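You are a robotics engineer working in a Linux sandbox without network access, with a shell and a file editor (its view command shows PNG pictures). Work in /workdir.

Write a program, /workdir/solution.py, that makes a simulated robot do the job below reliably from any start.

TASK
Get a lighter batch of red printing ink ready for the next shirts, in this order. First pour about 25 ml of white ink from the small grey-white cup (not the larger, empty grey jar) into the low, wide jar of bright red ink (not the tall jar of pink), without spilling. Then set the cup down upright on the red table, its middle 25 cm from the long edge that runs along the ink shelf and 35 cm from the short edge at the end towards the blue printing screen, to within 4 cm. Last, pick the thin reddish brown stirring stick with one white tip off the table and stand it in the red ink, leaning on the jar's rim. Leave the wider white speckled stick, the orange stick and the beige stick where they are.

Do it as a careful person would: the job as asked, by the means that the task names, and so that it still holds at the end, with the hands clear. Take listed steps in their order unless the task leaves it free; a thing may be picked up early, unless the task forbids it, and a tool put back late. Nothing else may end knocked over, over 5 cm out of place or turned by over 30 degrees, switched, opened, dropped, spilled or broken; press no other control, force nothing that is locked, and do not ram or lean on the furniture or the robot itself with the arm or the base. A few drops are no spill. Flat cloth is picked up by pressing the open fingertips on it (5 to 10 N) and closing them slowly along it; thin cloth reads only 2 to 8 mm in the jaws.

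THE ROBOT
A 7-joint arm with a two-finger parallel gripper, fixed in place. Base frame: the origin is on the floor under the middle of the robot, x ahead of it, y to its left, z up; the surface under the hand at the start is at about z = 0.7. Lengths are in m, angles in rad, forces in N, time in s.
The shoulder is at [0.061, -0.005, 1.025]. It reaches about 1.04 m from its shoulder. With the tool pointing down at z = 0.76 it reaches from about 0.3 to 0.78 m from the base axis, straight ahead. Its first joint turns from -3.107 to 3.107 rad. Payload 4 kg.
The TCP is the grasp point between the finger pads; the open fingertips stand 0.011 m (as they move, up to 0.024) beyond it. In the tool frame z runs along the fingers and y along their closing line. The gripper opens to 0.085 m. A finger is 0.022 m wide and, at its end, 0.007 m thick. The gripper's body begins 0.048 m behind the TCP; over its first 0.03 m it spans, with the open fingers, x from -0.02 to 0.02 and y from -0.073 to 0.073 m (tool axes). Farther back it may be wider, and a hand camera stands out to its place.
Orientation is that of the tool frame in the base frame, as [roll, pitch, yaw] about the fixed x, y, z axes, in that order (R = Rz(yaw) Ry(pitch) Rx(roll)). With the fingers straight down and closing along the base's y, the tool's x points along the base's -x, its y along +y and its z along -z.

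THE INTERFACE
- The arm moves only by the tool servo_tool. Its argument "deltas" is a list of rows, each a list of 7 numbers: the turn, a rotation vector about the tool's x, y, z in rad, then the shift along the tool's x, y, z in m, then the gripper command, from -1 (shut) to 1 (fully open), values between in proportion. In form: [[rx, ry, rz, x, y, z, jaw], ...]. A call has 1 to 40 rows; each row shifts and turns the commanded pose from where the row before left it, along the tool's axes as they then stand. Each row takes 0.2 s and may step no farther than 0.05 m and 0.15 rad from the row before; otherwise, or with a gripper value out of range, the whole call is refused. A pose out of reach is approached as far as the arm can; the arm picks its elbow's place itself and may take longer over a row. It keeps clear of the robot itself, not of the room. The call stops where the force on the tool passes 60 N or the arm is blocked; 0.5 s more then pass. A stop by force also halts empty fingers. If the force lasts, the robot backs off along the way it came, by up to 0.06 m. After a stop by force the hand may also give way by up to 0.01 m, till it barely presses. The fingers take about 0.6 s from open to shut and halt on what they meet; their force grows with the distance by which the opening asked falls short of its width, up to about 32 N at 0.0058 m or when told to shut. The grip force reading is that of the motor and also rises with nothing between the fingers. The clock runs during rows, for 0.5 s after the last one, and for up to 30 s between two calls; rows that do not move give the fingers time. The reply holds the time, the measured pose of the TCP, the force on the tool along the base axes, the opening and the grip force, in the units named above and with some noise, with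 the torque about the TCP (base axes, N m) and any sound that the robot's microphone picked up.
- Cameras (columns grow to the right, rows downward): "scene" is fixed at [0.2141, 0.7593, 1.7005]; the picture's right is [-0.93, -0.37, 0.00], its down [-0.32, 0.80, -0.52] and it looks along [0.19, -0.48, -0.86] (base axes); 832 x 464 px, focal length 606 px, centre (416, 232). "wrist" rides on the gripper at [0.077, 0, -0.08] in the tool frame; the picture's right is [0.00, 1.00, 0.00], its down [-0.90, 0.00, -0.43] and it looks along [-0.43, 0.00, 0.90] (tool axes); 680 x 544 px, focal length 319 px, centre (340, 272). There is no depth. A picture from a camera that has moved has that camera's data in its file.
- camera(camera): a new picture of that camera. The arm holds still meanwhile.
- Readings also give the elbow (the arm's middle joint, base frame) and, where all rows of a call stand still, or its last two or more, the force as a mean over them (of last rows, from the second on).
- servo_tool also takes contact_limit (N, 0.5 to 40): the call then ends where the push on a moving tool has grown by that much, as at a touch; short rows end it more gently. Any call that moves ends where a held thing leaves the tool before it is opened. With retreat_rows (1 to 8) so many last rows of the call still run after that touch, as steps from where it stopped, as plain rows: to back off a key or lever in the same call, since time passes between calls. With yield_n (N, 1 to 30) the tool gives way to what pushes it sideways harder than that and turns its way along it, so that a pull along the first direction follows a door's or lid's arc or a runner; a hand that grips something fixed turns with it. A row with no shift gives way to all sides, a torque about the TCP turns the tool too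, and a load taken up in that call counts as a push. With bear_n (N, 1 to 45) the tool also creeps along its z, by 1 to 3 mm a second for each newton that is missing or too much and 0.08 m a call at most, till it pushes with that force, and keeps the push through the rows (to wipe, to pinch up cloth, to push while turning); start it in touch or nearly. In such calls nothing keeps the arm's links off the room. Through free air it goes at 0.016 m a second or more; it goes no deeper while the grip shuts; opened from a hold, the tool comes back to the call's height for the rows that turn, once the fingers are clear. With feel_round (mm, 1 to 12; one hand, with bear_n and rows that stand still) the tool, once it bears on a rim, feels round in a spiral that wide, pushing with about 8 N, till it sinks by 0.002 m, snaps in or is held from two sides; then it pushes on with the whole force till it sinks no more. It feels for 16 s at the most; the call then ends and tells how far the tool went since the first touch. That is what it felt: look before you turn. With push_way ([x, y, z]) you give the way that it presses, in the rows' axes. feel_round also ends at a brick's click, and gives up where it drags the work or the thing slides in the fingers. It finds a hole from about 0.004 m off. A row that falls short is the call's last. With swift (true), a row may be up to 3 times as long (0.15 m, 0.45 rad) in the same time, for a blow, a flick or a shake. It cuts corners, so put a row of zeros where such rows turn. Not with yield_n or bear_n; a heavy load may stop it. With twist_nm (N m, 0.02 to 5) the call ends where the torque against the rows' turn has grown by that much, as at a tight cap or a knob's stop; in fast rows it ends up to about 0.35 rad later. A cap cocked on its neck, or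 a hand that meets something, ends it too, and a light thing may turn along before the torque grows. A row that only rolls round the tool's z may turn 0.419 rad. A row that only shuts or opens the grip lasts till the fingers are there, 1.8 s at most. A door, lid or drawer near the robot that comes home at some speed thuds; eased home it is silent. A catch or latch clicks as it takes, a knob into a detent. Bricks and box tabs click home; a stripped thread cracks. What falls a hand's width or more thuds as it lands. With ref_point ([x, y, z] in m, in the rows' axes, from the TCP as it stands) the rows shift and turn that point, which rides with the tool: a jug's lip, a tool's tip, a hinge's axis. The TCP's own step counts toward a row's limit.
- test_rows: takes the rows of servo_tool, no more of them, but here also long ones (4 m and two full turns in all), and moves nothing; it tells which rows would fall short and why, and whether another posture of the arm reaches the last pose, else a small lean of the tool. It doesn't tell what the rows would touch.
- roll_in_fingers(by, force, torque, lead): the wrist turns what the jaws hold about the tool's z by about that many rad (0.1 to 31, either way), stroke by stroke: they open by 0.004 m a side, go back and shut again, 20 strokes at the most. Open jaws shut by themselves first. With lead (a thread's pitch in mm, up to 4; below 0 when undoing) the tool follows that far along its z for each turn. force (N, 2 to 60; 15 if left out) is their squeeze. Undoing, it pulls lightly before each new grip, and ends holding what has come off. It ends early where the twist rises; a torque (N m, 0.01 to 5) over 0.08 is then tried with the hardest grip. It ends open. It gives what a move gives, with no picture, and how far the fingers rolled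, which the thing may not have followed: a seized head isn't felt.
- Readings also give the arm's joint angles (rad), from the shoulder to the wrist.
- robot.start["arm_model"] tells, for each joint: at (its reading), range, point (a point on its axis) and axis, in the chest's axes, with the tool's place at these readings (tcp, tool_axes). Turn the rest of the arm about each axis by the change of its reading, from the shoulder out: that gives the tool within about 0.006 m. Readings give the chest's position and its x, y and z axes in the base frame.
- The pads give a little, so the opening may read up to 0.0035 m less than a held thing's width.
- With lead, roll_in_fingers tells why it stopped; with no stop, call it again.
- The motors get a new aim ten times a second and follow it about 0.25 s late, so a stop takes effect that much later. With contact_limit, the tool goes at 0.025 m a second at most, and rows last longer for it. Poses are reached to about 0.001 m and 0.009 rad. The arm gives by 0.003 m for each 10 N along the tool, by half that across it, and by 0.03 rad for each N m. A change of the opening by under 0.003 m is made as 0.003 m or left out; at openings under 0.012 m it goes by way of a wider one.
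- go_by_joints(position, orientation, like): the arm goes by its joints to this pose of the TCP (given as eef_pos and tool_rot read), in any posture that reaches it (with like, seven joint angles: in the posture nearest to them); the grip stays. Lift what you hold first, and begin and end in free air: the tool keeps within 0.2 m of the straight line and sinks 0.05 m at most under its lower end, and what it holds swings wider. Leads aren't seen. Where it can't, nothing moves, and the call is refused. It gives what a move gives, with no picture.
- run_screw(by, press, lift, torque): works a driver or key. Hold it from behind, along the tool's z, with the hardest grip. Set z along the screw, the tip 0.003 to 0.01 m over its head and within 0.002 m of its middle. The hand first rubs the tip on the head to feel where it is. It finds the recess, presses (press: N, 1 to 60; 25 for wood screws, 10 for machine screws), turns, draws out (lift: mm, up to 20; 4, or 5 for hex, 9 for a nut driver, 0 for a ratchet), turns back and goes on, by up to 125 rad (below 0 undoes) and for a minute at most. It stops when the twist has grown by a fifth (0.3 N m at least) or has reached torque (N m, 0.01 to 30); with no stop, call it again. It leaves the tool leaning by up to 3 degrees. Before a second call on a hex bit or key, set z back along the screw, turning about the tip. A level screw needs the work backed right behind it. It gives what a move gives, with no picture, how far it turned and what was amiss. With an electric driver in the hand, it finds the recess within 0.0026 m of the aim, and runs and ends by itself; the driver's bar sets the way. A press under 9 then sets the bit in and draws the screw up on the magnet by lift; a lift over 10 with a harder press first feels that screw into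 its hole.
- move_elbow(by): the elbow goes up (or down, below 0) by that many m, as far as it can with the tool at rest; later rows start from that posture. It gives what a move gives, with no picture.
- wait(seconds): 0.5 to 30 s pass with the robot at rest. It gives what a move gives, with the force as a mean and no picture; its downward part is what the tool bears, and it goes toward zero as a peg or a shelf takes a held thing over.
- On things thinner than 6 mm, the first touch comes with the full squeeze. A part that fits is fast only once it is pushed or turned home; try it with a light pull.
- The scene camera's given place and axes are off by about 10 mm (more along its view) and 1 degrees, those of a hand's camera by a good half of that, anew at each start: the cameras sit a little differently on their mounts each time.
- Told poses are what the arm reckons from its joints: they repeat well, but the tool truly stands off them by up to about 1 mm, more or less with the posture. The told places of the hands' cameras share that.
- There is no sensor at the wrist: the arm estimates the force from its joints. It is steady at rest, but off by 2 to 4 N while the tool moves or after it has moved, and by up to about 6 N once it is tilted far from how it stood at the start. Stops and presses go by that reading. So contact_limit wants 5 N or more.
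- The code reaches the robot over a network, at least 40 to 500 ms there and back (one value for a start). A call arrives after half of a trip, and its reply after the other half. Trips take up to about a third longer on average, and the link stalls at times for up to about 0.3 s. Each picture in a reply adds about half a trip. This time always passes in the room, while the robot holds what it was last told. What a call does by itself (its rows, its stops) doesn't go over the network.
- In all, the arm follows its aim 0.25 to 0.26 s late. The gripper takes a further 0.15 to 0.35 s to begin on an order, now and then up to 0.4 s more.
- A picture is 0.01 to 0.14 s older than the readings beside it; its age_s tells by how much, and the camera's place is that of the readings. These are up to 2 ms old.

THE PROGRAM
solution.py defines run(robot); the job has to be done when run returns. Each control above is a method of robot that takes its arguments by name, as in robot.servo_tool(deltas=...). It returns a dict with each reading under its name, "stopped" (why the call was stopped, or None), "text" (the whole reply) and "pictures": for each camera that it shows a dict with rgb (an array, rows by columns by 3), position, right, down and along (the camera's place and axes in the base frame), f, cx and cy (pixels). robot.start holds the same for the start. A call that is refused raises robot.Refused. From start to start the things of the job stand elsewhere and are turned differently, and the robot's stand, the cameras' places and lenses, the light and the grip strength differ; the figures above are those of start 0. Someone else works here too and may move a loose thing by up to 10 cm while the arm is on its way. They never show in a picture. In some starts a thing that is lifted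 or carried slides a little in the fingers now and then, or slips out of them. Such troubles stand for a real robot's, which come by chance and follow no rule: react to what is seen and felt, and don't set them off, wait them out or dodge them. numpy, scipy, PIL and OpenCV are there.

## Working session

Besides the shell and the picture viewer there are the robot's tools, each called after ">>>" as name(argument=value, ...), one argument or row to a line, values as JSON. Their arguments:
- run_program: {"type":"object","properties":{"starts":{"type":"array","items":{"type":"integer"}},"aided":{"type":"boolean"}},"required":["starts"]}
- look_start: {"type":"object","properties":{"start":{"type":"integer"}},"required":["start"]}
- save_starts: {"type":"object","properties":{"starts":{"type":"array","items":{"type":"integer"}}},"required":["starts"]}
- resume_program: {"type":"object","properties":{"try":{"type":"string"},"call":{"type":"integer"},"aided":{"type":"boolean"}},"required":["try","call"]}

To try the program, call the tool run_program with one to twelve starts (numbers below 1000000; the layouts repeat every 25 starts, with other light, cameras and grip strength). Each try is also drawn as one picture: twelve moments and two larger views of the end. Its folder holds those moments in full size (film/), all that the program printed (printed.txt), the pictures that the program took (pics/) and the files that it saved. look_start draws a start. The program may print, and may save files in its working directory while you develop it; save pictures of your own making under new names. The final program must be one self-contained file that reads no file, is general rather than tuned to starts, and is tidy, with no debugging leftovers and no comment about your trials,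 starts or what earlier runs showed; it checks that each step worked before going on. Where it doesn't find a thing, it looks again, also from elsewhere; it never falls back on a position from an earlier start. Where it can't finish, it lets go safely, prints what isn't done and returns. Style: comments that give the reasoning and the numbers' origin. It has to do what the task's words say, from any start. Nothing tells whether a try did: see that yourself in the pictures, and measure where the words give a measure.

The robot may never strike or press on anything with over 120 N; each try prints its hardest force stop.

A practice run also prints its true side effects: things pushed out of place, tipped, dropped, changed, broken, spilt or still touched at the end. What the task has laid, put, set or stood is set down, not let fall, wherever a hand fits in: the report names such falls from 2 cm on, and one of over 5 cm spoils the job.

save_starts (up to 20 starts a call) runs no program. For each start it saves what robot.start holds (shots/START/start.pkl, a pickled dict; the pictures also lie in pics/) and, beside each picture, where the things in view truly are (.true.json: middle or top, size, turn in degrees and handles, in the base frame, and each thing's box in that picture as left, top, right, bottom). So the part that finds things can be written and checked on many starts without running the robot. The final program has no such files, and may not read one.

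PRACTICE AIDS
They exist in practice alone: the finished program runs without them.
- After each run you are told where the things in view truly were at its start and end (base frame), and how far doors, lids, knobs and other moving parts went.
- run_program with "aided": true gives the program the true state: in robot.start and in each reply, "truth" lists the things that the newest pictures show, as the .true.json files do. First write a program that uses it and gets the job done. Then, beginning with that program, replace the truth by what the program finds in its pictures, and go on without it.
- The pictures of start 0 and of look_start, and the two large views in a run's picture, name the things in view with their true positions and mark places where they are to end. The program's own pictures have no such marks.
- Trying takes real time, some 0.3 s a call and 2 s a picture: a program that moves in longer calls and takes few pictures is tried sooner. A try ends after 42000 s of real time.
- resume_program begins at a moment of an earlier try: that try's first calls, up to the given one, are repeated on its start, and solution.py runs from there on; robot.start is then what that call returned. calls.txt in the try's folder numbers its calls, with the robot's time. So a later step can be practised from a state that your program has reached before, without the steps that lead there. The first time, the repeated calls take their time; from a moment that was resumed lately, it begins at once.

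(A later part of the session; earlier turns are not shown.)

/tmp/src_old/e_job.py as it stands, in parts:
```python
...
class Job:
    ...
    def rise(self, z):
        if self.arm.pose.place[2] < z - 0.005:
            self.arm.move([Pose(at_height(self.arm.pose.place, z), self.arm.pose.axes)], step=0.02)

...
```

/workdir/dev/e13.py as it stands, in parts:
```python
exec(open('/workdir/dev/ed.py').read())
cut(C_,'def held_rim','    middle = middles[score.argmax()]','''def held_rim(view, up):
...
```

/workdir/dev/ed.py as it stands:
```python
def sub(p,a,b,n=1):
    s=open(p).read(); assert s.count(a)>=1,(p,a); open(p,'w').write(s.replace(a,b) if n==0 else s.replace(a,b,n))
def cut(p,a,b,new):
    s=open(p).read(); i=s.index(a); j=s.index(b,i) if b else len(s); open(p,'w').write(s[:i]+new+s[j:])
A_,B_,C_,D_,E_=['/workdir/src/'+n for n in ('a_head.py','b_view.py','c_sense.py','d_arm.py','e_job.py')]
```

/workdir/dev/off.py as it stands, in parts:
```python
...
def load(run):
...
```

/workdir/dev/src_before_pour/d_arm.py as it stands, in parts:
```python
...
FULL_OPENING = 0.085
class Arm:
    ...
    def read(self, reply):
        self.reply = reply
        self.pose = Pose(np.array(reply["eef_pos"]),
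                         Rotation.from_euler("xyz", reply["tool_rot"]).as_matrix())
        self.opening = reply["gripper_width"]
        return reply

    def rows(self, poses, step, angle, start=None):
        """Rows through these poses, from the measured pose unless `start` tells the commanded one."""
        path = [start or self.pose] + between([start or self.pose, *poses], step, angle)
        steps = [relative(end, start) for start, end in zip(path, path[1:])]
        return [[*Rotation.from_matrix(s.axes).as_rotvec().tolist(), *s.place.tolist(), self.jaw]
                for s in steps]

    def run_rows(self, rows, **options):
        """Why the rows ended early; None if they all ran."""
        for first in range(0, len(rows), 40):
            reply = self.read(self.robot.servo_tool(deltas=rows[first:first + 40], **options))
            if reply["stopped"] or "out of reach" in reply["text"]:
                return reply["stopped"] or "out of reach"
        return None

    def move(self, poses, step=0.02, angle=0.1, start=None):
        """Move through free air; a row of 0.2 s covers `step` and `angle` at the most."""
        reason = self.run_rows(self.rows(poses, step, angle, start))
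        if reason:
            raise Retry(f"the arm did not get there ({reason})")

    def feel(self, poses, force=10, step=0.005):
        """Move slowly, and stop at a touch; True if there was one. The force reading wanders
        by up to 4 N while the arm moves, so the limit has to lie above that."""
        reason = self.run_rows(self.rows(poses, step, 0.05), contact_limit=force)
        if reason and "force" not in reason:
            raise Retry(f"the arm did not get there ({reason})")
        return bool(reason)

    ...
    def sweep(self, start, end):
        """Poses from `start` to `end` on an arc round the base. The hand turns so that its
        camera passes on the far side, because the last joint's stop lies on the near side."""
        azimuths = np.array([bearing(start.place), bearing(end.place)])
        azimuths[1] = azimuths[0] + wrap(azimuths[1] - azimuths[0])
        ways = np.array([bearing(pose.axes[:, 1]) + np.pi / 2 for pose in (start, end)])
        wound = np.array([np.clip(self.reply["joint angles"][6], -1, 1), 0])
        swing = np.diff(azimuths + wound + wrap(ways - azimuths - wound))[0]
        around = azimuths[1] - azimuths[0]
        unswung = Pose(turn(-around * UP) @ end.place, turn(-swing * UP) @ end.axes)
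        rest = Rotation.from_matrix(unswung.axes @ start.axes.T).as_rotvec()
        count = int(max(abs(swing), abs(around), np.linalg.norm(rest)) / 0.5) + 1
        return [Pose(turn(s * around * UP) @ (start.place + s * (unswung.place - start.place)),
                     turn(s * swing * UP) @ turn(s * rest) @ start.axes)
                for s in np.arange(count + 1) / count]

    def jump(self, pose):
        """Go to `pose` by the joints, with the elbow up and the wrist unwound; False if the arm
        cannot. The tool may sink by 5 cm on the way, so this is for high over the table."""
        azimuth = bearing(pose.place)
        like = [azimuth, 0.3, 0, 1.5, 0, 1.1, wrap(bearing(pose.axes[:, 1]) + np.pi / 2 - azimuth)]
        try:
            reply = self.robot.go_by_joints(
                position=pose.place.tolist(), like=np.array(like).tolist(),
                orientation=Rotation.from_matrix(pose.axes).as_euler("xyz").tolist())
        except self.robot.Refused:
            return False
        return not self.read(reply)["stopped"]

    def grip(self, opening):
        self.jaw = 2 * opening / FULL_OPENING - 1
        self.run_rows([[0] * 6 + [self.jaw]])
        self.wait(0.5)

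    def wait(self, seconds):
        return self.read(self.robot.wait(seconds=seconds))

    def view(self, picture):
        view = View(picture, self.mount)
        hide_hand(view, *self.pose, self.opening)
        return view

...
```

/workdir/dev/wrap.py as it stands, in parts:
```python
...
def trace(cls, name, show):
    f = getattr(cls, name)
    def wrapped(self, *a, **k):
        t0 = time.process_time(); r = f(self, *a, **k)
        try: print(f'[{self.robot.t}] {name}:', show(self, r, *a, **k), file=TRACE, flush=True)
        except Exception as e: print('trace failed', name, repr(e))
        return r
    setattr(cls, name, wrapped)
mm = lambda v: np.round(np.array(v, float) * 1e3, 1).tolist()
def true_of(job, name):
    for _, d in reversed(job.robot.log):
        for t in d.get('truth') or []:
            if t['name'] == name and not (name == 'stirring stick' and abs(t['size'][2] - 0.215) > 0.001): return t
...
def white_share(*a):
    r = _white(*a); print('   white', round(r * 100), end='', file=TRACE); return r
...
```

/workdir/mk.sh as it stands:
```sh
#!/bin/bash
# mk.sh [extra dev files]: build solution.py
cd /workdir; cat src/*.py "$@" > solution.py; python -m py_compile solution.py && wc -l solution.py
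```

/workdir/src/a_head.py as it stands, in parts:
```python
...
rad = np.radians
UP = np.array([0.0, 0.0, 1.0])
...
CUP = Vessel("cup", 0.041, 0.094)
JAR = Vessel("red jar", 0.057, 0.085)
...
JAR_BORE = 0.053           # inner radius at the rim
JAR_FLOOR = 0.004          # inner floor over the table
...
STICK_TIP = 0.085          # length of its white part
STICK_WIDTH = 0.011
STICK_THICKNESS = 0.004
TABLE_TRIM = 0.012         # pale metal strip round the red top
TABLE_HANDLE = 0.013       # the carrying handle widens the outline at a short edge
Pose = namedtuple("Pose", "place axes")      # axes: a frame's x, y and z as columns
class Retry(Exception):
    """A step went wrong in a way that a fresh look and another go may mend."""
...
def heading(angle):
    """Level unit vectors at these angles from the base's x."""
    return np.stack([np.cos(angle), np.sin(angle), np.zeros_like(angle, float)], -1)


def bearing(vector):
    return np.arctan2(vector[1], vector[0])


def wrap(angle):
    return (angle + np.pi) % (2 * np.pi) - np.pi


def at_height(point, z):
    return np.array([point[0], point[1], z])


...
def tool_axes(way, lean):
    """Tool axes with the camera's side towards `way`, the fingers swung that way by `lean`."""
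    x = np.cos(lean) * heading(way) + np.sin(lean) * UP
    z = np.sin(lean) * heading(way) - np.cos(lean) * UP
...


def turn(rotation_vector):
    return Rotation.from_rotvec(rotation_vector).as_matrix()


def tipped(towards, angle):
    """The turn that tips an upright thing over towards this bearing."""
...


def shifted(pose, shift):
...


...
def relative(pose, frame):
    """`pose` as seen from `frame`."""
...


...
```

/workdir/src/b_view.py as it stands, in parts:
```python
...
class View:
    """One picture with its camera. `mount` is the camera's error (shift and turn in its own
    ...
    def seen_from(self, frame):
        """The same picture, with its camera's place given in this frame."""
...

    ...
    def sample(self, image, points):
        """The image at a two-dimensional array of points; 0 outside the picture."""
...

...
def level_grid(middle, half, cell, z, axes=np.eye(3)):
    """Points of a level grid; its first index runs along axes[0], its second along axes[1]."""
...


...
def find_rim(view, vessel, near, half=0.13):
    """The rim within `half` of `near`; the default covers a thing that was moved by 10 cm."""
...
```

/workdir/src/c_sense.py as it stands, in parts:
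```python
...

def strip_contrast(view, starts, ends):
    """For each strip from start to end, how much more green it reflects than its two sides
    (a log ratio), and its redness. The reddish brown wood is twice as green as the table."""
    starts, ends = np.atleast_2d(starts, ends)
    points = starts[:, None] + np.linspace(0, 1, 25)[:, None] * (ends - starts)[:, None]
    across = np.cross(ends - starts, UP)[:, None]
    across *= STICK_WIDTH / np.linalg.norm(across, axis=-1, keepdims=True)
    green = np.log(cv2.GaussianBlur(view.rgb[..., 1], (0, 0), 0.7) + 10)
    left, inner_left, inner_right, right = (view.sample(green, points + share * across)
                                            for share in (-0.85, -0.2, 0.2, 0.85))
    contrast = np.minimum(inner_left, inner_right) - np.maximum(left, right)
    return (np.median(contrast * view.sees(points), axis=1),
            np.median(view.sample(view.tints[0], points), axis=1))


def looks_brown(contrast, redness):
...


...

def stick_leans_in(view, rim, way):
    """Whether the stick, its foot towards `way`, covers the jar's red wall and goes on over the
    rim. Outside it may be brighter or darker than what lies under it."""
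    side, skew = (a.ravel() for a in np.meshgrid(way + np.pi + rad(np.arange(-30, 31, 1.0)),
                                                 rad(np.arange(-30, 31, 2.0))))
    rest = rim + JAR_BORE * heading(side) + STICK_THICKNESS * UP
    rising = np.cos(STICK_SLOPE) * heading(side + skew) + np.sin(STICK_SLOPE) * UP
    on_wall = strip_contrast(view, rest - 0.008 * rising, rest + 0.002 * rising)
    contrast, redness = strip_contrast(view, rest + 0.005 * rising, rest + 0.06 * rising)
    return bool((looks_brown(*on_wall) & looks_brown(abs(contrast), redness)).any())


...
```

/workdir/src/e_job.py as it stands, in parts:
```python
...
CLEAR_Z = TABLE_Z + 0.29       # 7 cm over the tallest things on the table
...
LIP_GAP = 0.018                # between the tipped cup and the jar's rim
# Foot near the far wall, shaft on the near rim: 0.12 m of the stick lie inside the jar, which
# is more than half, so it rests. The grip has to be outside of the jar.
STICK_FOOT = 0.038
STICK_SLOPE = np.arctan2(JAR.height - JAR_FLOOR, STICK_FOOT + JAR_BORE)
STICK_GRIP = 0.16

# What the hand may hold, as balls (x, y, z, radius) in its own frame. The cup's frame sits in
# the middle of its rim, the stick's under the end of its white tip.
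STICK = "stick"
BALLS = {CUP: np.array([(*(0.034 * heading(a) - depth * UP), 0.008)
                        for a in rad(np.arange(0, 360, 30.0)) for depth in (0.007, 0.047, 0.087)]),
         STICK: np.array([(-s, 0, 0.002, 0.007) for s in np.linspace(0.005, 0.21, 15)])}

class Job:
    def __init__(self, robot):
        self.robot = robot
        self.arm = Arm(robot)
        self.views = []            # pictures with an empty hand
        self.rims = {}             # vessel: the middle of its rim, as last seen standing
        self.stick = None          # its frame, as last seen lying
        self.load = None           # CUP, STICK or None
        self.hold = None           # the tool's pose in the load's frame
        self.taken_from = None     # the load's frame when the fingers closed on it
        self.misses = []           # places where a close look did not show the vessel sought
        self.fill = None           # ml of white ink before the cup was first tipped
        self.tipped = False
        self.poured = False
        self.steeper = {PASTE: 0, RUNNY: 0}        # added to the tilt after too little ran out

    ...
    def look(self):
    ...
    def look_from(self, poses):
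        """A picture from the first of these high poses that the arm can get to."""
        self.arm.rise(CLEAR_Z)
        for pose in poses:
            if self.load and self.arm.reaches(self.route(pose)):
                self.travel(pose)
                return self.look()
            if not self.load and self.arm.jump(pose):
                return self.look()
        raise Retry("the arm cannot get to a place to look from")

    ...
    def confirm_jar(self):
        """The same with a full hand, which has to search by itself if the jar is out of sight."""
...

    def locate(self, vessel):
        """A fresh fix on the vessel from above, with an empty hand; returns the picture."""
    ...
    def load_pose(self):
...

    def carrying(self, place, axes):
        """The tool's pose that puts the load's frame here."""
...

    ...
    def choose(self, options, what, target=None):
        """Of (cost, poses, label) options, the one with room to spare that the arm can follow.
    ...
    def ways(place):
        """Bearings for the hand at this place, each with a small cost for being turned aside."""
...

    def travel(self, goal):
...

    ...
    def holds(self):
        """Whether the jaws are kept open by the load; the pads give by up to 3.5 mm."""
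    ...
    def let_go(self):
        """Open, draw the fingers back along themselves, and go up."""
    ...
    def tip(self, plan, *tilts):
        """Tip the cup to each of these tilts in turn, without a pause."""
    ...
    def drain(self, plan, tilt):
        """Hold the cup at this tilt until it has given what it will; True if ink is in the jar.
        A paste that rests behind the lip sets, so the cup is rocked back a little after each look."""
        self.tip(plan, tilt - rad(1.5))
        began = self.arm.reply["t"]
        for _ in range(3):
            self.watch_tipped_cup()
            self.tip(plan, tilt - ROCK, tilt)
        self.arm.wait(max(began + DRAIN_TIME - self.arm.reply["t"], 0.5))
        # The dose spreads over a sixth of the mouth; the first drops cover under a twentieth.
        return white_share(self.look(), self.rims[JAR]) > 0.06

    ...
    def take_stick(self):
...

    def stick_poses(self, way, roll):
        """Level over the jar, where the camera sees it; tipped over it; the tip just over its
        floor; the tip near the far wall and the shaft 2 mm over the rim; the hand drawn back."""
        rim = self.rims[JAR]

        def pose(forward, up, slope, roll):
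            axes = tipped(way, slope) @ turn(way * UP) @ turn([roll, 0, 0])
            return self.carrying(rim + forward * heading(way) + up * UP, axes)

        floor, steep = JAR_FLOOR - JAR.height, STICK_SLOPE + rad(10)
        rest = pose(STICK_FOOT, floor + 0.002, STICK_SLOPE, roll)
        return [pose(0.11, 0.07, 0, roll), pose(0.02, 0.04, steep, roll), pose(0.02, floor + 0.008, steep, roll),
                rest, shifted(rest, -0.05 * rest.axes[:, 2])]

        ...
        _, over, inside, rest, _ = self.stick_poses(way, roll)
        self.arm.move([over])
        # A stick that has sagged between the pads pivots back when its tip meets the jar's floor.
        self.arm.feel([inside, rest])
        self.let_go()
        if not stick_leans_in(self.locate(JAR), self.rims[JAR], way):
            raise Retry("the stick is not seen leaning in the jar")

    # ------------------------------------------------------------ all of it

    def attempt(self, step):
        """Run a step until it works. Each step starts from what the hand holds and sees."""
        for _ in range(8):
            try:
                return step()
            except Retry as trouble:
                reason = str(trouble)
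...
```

View /workdir/v/m.png

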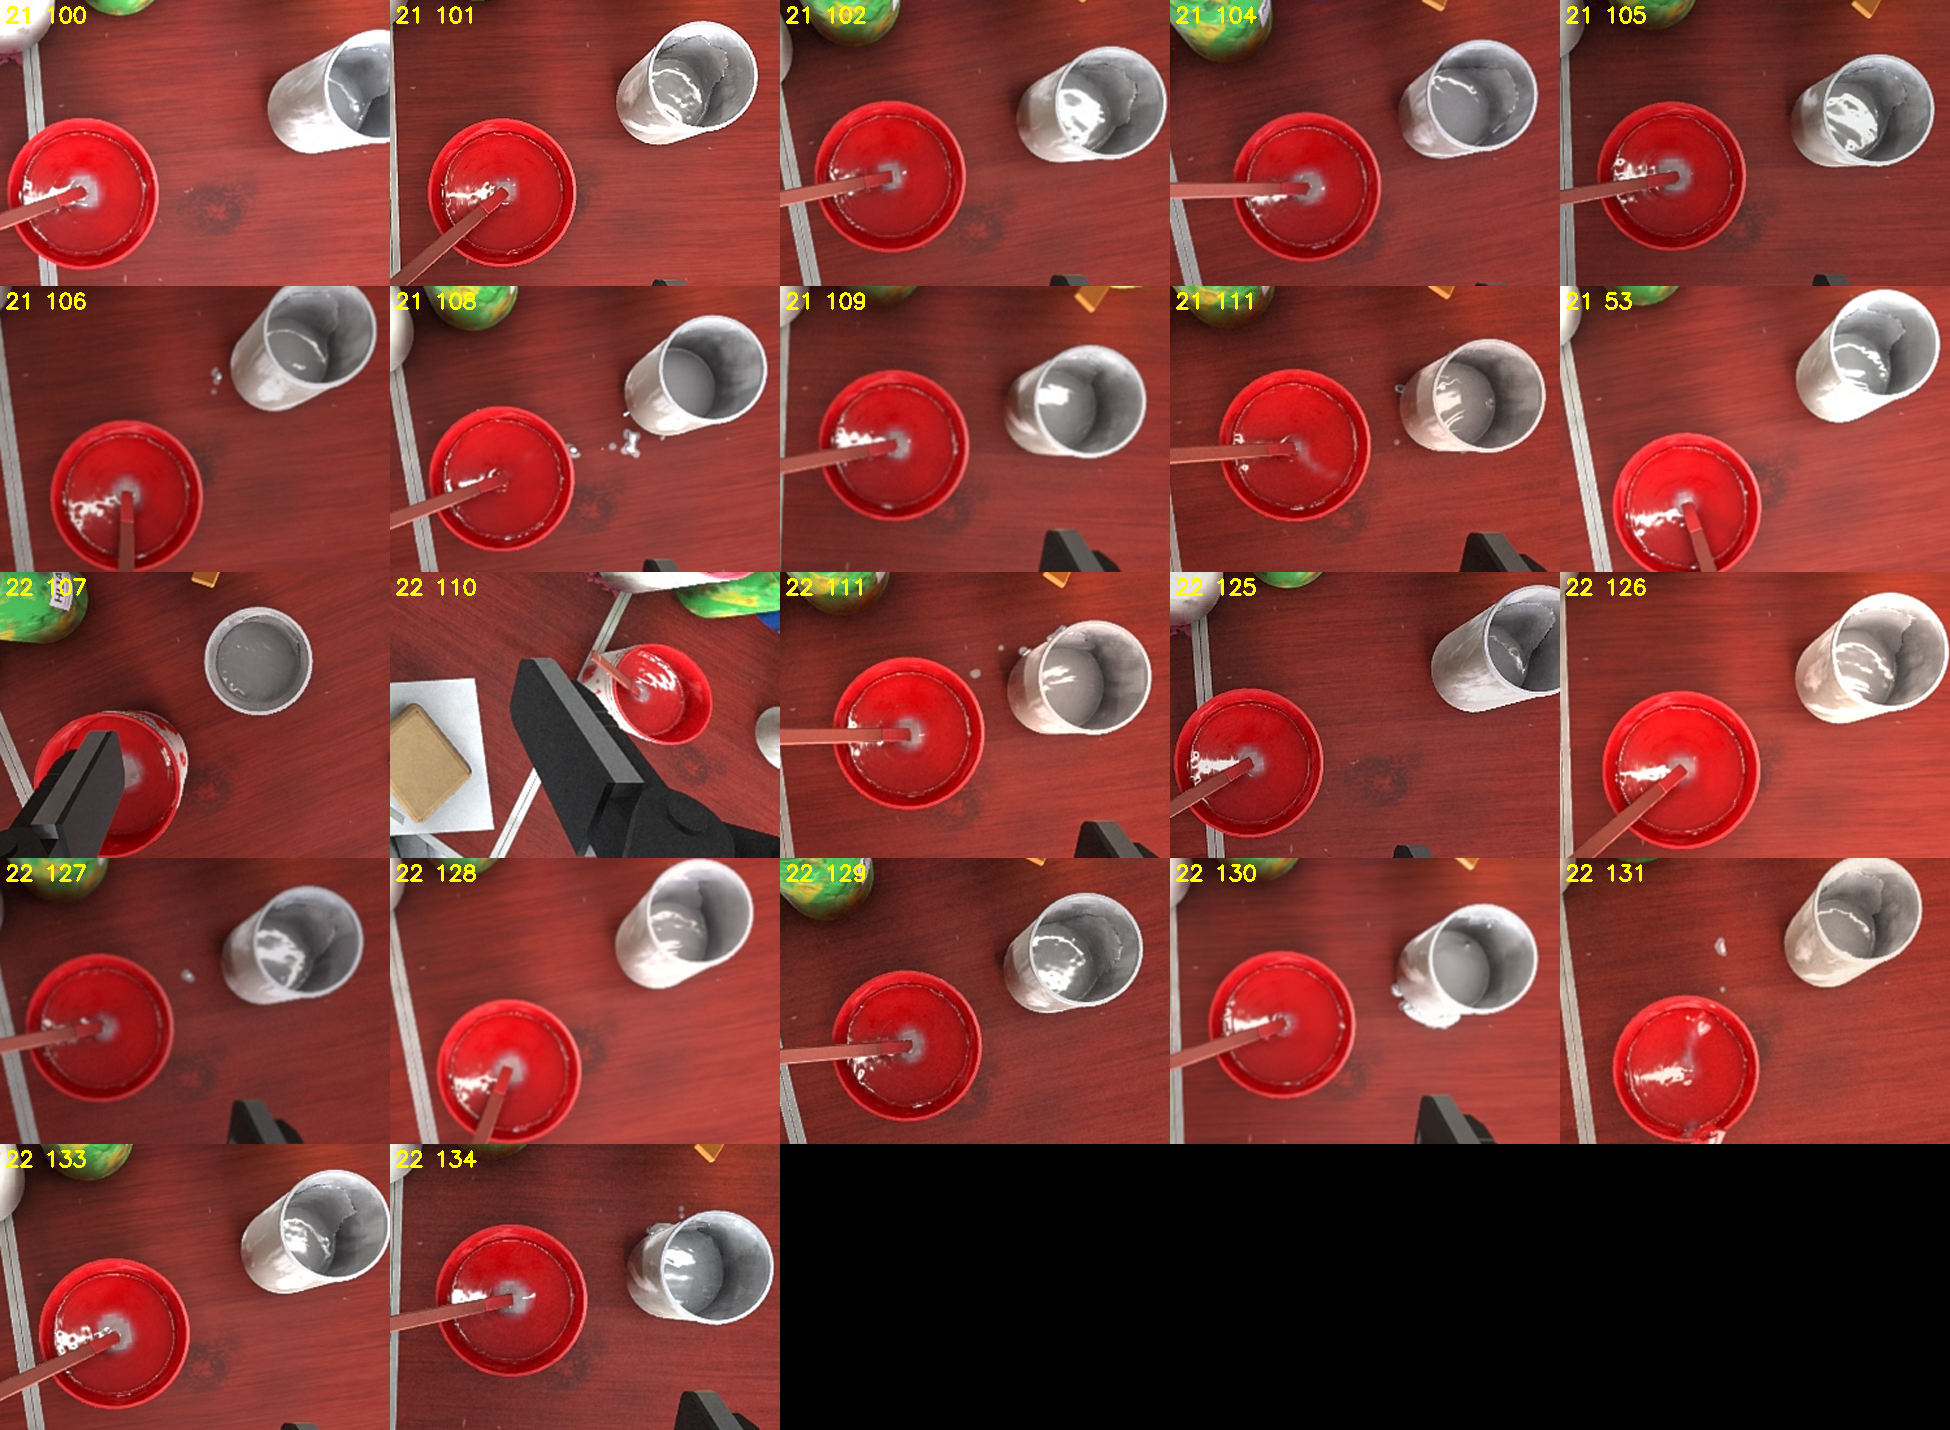

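```bash
cd /workdir && cat > e1.py <<'EOF'
exec(open('dev/ed.py').read())
# ---- sensing
sub(C_, '''def stick_leans_in(view, rim, way):
    """Whether the stick, its foot towards `way`, covers the jar's red wall and goes on over the
    rim. Outside it may be brighter or darker than what lies under it."""''',
'''def stick_sag(view):
    """How far the held stick has pivoted down between the pads, in a view from its reckoned frame;
    0 if unclear. Its white part looks the narrower, the farther it has sunk from the camera."""
    cell, marks = 0.0001, np.array([0.013 - STICK_TIP, 0])
    green = view.sample(view.rgb[..., 1], level_grid(marks, (0.007, 0.01), cell, STICK_THICKNESS))
    slope = ndimage.gaussian_filter1d(green, 5, axis=1, order=1)
    low, width, high = np.percentile(slope.argmin(1) - slope.argmax(1), [25, 50, 75]) * cell
    if high - low > 0.0006 or not 0.7 < width / STICK_TIP_WIDTH < 1.15:
        return 0.0
    sunk = (view.pose()[0][2] - STICK_THICKNESS) * (STICK_TIP_WIDTH / width - 1)
    return np.arctan2(sunk, marks[0] + STICK_PIVOT)


def stick_leans_in(view, rim, way):
    """Whether the stick, its foot towards `way`, rises from the ink, covers the jar's red wall and
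    goes on over the rim. Beside it there may be glare inside, and anything at all outside."""''')
sub(C_, '''    on_wall = strip_contrast(view, rest - 0.008 * rising, rest + 0.002 * rising)
    contrast, redness = strip_contrast(view, rest + 0.005 * rising, rest + 0.06 * rising)
    return bool((looks_brown(*on_wall) & looks_brown(abs(contrast), redness)).any())''',
'''    inside, on_wall, outside = (strip_contrast(view, rest + start * rising, rest + end * rising)
                                for start, end in ((-0.03, -0.01), (-0.008, 0.002), (0.005, 0.06)))
    return bool((looks_brown(1, inside[1]) & looks_brown(*on_wall)
                 & looks_brown(abs(outside[0]), outside[1])).any())''')
sub(A_, '''STICK_WIDTH = 0.011
''', '''STICK_WIDTH = 0.011
STICK_TIP_WIDTH = 0.0112   # with the paint
''')
sub(E_, '''# Foot near the far wall, shaft on the near rim: 0.12 m of the stick lie inside the jar, which
# is more than half, so it rests. The grip has to be outside of the jar.
STICK_FOOT = 0.038
STICK_SLOPE = np.arctan2(JAR.height - JAR_FLOOR, STICK_FOOT + JAR_BORE)
STICK_GRIP = 0.16
''', '''DRIP_TILT = rad(20)            # the foot's front edge is then the lowest point, well inside the rim
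DRIP_TIME = 15.0
''')
sub(C_, '''def strip_contrast(view, starts, ends):''', '''# Foot near the far wall, shaft on the near rim: 0.12 m of the stick lie inside the jar, which
# is more than half, so it rests. The grip has to be outside of the jar.
STICK_FOOT = 0.036
STICK_SLOPE = np.arctan2(JAR.height - JAR_FLOOR, STICK_FOOT + JAR_BORE)
STICK_GRIP = 0.16          # from the end of the white tip
STICK_PIVOT = STICK_GRIP + 0.011       # it sags about the pads' rear edge


def strip_contrast(view, starts, ends):''')
# ---- job
sub(E_, '''# the middle of its rim, the stick's under the end of its white tip.''',
 '''# the middle of its rim, the stick's under the end of its white tip, which may sag by 2 cm.''')
sub(E_, '''         STICK: np.array([(-s, 0, 0.002, 0.007) for s in np.linspace(0.005, 0.21, 15)])}''',
'''         STICK: np.array([(-s, 0, sag * (s / STICK_PIVOT - 1), 0.007)
                          for s in np.linspace(0.005, 0.21, 15) for sag in (0, 0.02)])}''')
sub(E_, '''        self.load = None           # CUP, STICK or None''', '''        self.stick_way = None      # the bearing of its foot, once it has been over the jar
        self.load = None           # CUP, STICK or None''')
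sub(E_, '''            self.arm.rise(CLEAR_Z)
        self.arm.grip(FULL_OPENING)''', '''            self.arm.rise(CLEAR_Z)
        if self.arm.pose.place[2] < CLEAR_Z - 0.02:
            # A hand that leans far back runs into its wrist's stop, so it straightens as it goes on.
            upright = Pose(at_height(self.arm.pose.place, CLEAR_Z), tool_axes(way_of(self.arm.pose), 0))
            self.arm.run_rows(self.arm.rows([upright], 0.02, 0.1))
        self.arm.grip(FULL_OPENING)''')
sub(A_, '''def turn(rotation_vector):''', '''def way_of(tool):
    """The bearing of the camera's side, however the tool leans."""
    return bearing(tool.axes[:, 1]) + np.pi / 2


def turn(rotation_vector):''')
sub(D_, "np.array([bearing(pose.axes[:, 1]) + np.pi / 2 for pose in (start, end)])", "np.array([way_of(start), way_of(end)])")
sub(D_, "wrap(bearing(pose.axes[:, 1]) + np.pi / 2 - azimuth)", "wrap(way_of(pose) - azimuth)")
sub(E_, '''        # The dose spreads over a sixth of the mouth; the first drops cover under a twentieth.
        return white_share(self.look(), self.rims[JAR]) > 0.06''', '''        # The dose spreads over a tenth of the mouth; a few drops cover under a fiftieth.
        arrived = white_share(self.look(), self.rims[JAR]) > 0.035
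        # What has run down the cup's outside is to drip into the jar, not on the table.
        self.tip(plan, DRIP_TILT)
        self.arm.wait(DRIP_TIME)
        return arrived''')
cut(E_, '    def stick_poses(self, way, roll):', '    # ------------------------------------------------------------ all of it', '''    def check_stick(self):
        """Measure how the stick sits in the fingers. The pads hold only its 4 mm of edge, so a
        stick that has sagged and then meets the jar's floor too early may spring out of them."""
        if not self.holds():
            raise Retry("the stick is not in the fingers")
        frame = self.load_pose()
        swing = turn(stick_sag(self.arm.look().seen_from(frame)) * frame.axes[:, 1])
        reach = STICK_PIVOT * frame.axes[:, 0]
        self.hold = relative(self.arm.pose, Pose(frame.place - reach + swing @ reach, swing @ frame.axes))

    def stick_poses(self, way, roll):
        """Level over the jar, where the camera sees it; sloping as it is to rest, with the tip over
        the mouth; sunk to 5 mm over the jar's floor and rim; the hand drawn back."""
        def pose(forward, up, slope):
            axes = tipped(way, slope) @ turn(way * UP) @ turn([roll, 0, 0])
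            return self.carrying(self.rims[JAR] + forward * heading(way) + up * UP, axes)

        rest = pose(STICK_FOOT, JAR_FLOOR - JAR.height + 0.005, STICK_SLOPE)
        return [pose(0.11, 0.07, 0), pose(STICK_FOOT, 0.03, STICK_SLOPE), rest,
                shifted(rest, -0.05 * rest.axes[:, 2])]

    def stick_leans(self):
        return self.stick_way is not None and stick_leans_in(self.locate(JAR), self.rims[JAR], self.stick_way)

    def stand_stick(self):
        if self.load is not STICK:
            if self.stick_leans():
                return
            self.take_stick()
        options = [(0.2 * cost + 0.02 * abs(roll), self.stick_poses(way, roll), (way, roll))
                   for cost, way in self.ways(self.rims[JAR]) for roll in rad([0, -20, 20, -35, 35])]
        poses, plan = self.choose(options, "stand the stick in the jar", JAR)
        self.travel(poses[0])
        self.confirm_jar()
        self.check_stick()
        self.stick_way = plan[0]
        self.arm.move([self.stick_poses(*plan)[1]])
        self.check_stick()
        rest = self.stick_poses(*plan)[2]
        self.arm.move([shifted(rest, 0.025 * UP)], step=0.01)
        self.arm.feel([rest], 7, 0.003)
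        self.let_go()
        if not self.stick_leans():
            raise Retry("the stick is not seen leaning in the jar")

''')
EOF
cat dev/ed.py; python e1.py && cat >> dev/wrap.py <<'EOF'
def sag_show(j, r):
    p = j.load_pose(); t = true_of(j, 'stirring stick')
    return 'sag', round(float(np.degrees(np.arcsin(np.clip(-j.hold.axes[0, 2], -1, 1)))), 1), 'tilt', round(float(np.degrees(np.arccos(-p.axes[2, 0]))), 1), t and (t['tilt'], mm(p.place - 0.1075 * p.axes[:, 0] + 0.002 * p.axes[:, 2] - t['centre']))
trace(Job, 'check_stick', sag_show)
trace(Job, 'stick_leans', lambda j, r: r)
EOF
./mk.sh dev/wrap.py; sed -n '/def stick_poses/,/all of it/p' src/e_job.py | tail -8
cat > t67.py <<'EOF'
exec(open('dev/off.py').read())
for o in pickle.load(open('v/held_sticks.pkl','rb')):
    v=View(dict(rgb=o['rgb'],position=o['place'],right=o['axes'][:,0],down=o['axes'][:,1],along=o['axes'][:,2],f=o['f'],cx=o['mid'][0]+.5,cy=o['mid'][1]+.5),o['mount'])
    p,R=o['tool']; A=R@np.diag([1,-1,-1.])
    fr=Pose(p+R@[0.16,0,0.0245],A)
    print(o['run'][1:3],o['run'][9:],90-o['tilt'],np.round(np.degrees(stick_sag(v.seen_from(fr))),1),end=' | ')
print()
for f in sorted(glob.glob('runs/02[12]_start*/log.pkl')):
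    run=f.split('/')[1]; V,S,m=load(run); v=V[-1]
    T={t['name']:t for t in v.truth if t['name']!='stirring stick' or t['size'][2]==0.215}
    if 'red ink jar' not in T or 'stirring stick' not in T: continue
    r=find_rim(v,JAR,at_height(T['red ink jar']['centre'],0.785))
    if not r: continue
    way=bearing(np.array(T['red ink jar']['centre'])-T['stirring stick']['centre'])
    print(run,T['stirring stick']['centre'][2],stick_leans_in(v,r.middle,way),[stick_leans_in(v,r.middle,way+k) for k in (1.5,3,4.5)])
EOF
python t67.py
```

```text
def sub(p,a,b,n=1):
    s=open(p).read(); assert s.count(a)>=1,(p,a); open(p,'w').write(s.replace(a,b) if n==0 else s.replace(a,b,n))
def cut(p,a,b,new):
    s=open(p).read(); i=s.index(a); j=s.index(b,i) if b else len(s); open(p,'w').write(s[:i]+new+s[j:])
A_,B_,C_,D_,E_=['/workdir/src/'+n for n in ('a_head.py','b_view.py','c_sense.py','d_arm.py','e_job.py')]
1478 solution.py
        rest = self.stick_poses(*plan)[2]
        self.arm.move([shifted(rest, 0.025 * UP)], step=0.01)
        self.arm.feel([rest], 7, 0.003)
        self.let_go()
        if not self.stick_leans():
            raise Retry("the stick is not seen leaning in the jar")

    # ------------------------------------------------------------ all of it
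21 100 0 0.0 | 21 101 0 -1.1 | 21 102 2 2.1 | 21 104 0 0.5 | 21 105 0 -0.5 | 21 106 0 0.0 | 21 106 0 0.0 | 21 108 0 0.0 | 21 109 0 0.0 | 21 111 0 1.0 | 21 53 0 0.0 | 22 107 6 5.6 | 22 110 3 3.1 | 22 111 0 1.0 | 22 125 0 0.5 | 22 126 0 0.4 | 22 127 0 1.6 | 22 128 0 -0.6 | 22 129 0 1.5 | 22 130 0 -0.6 | 22 131 7 6.1 | 22 133 0 -0.5 | 22 134 2 3.1 | 
021_start100 0.776 True [False, False, False]
021_start101 0.776 True [False, False, False]
021_start102 0.776 True [False, False, False]
021_start104 0.776 True [False, False, False]
021_start105 0.776 True [False, False, False]
021_start106 0.776 True [False, False, False]
021_start108 0.776 True [False, False, False]
021_start109 0.776 True [False, False, False]
021_start110 0.702 False [False, False, False]
021_start111 0.776 True [False, False, False]
021_start53 0.776 True [False, False, False]
022_start111 0.776 True [False, False, False]
022_start125 0.776 True [False, False, False]
022_start126 0.776 True [False, False, False]
022_start127 0.776 True [False, False, False]
022_start128 0.776 True [False, False, False]
022_start129 0.776 True [False, False, False]
022_start130 0.776 True [False, False, False]
022_start131 0.746 False [False, False, False]
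022_start133 0.776 True [False, False, False]
022_start134 0.776 True [False, False, False]
```

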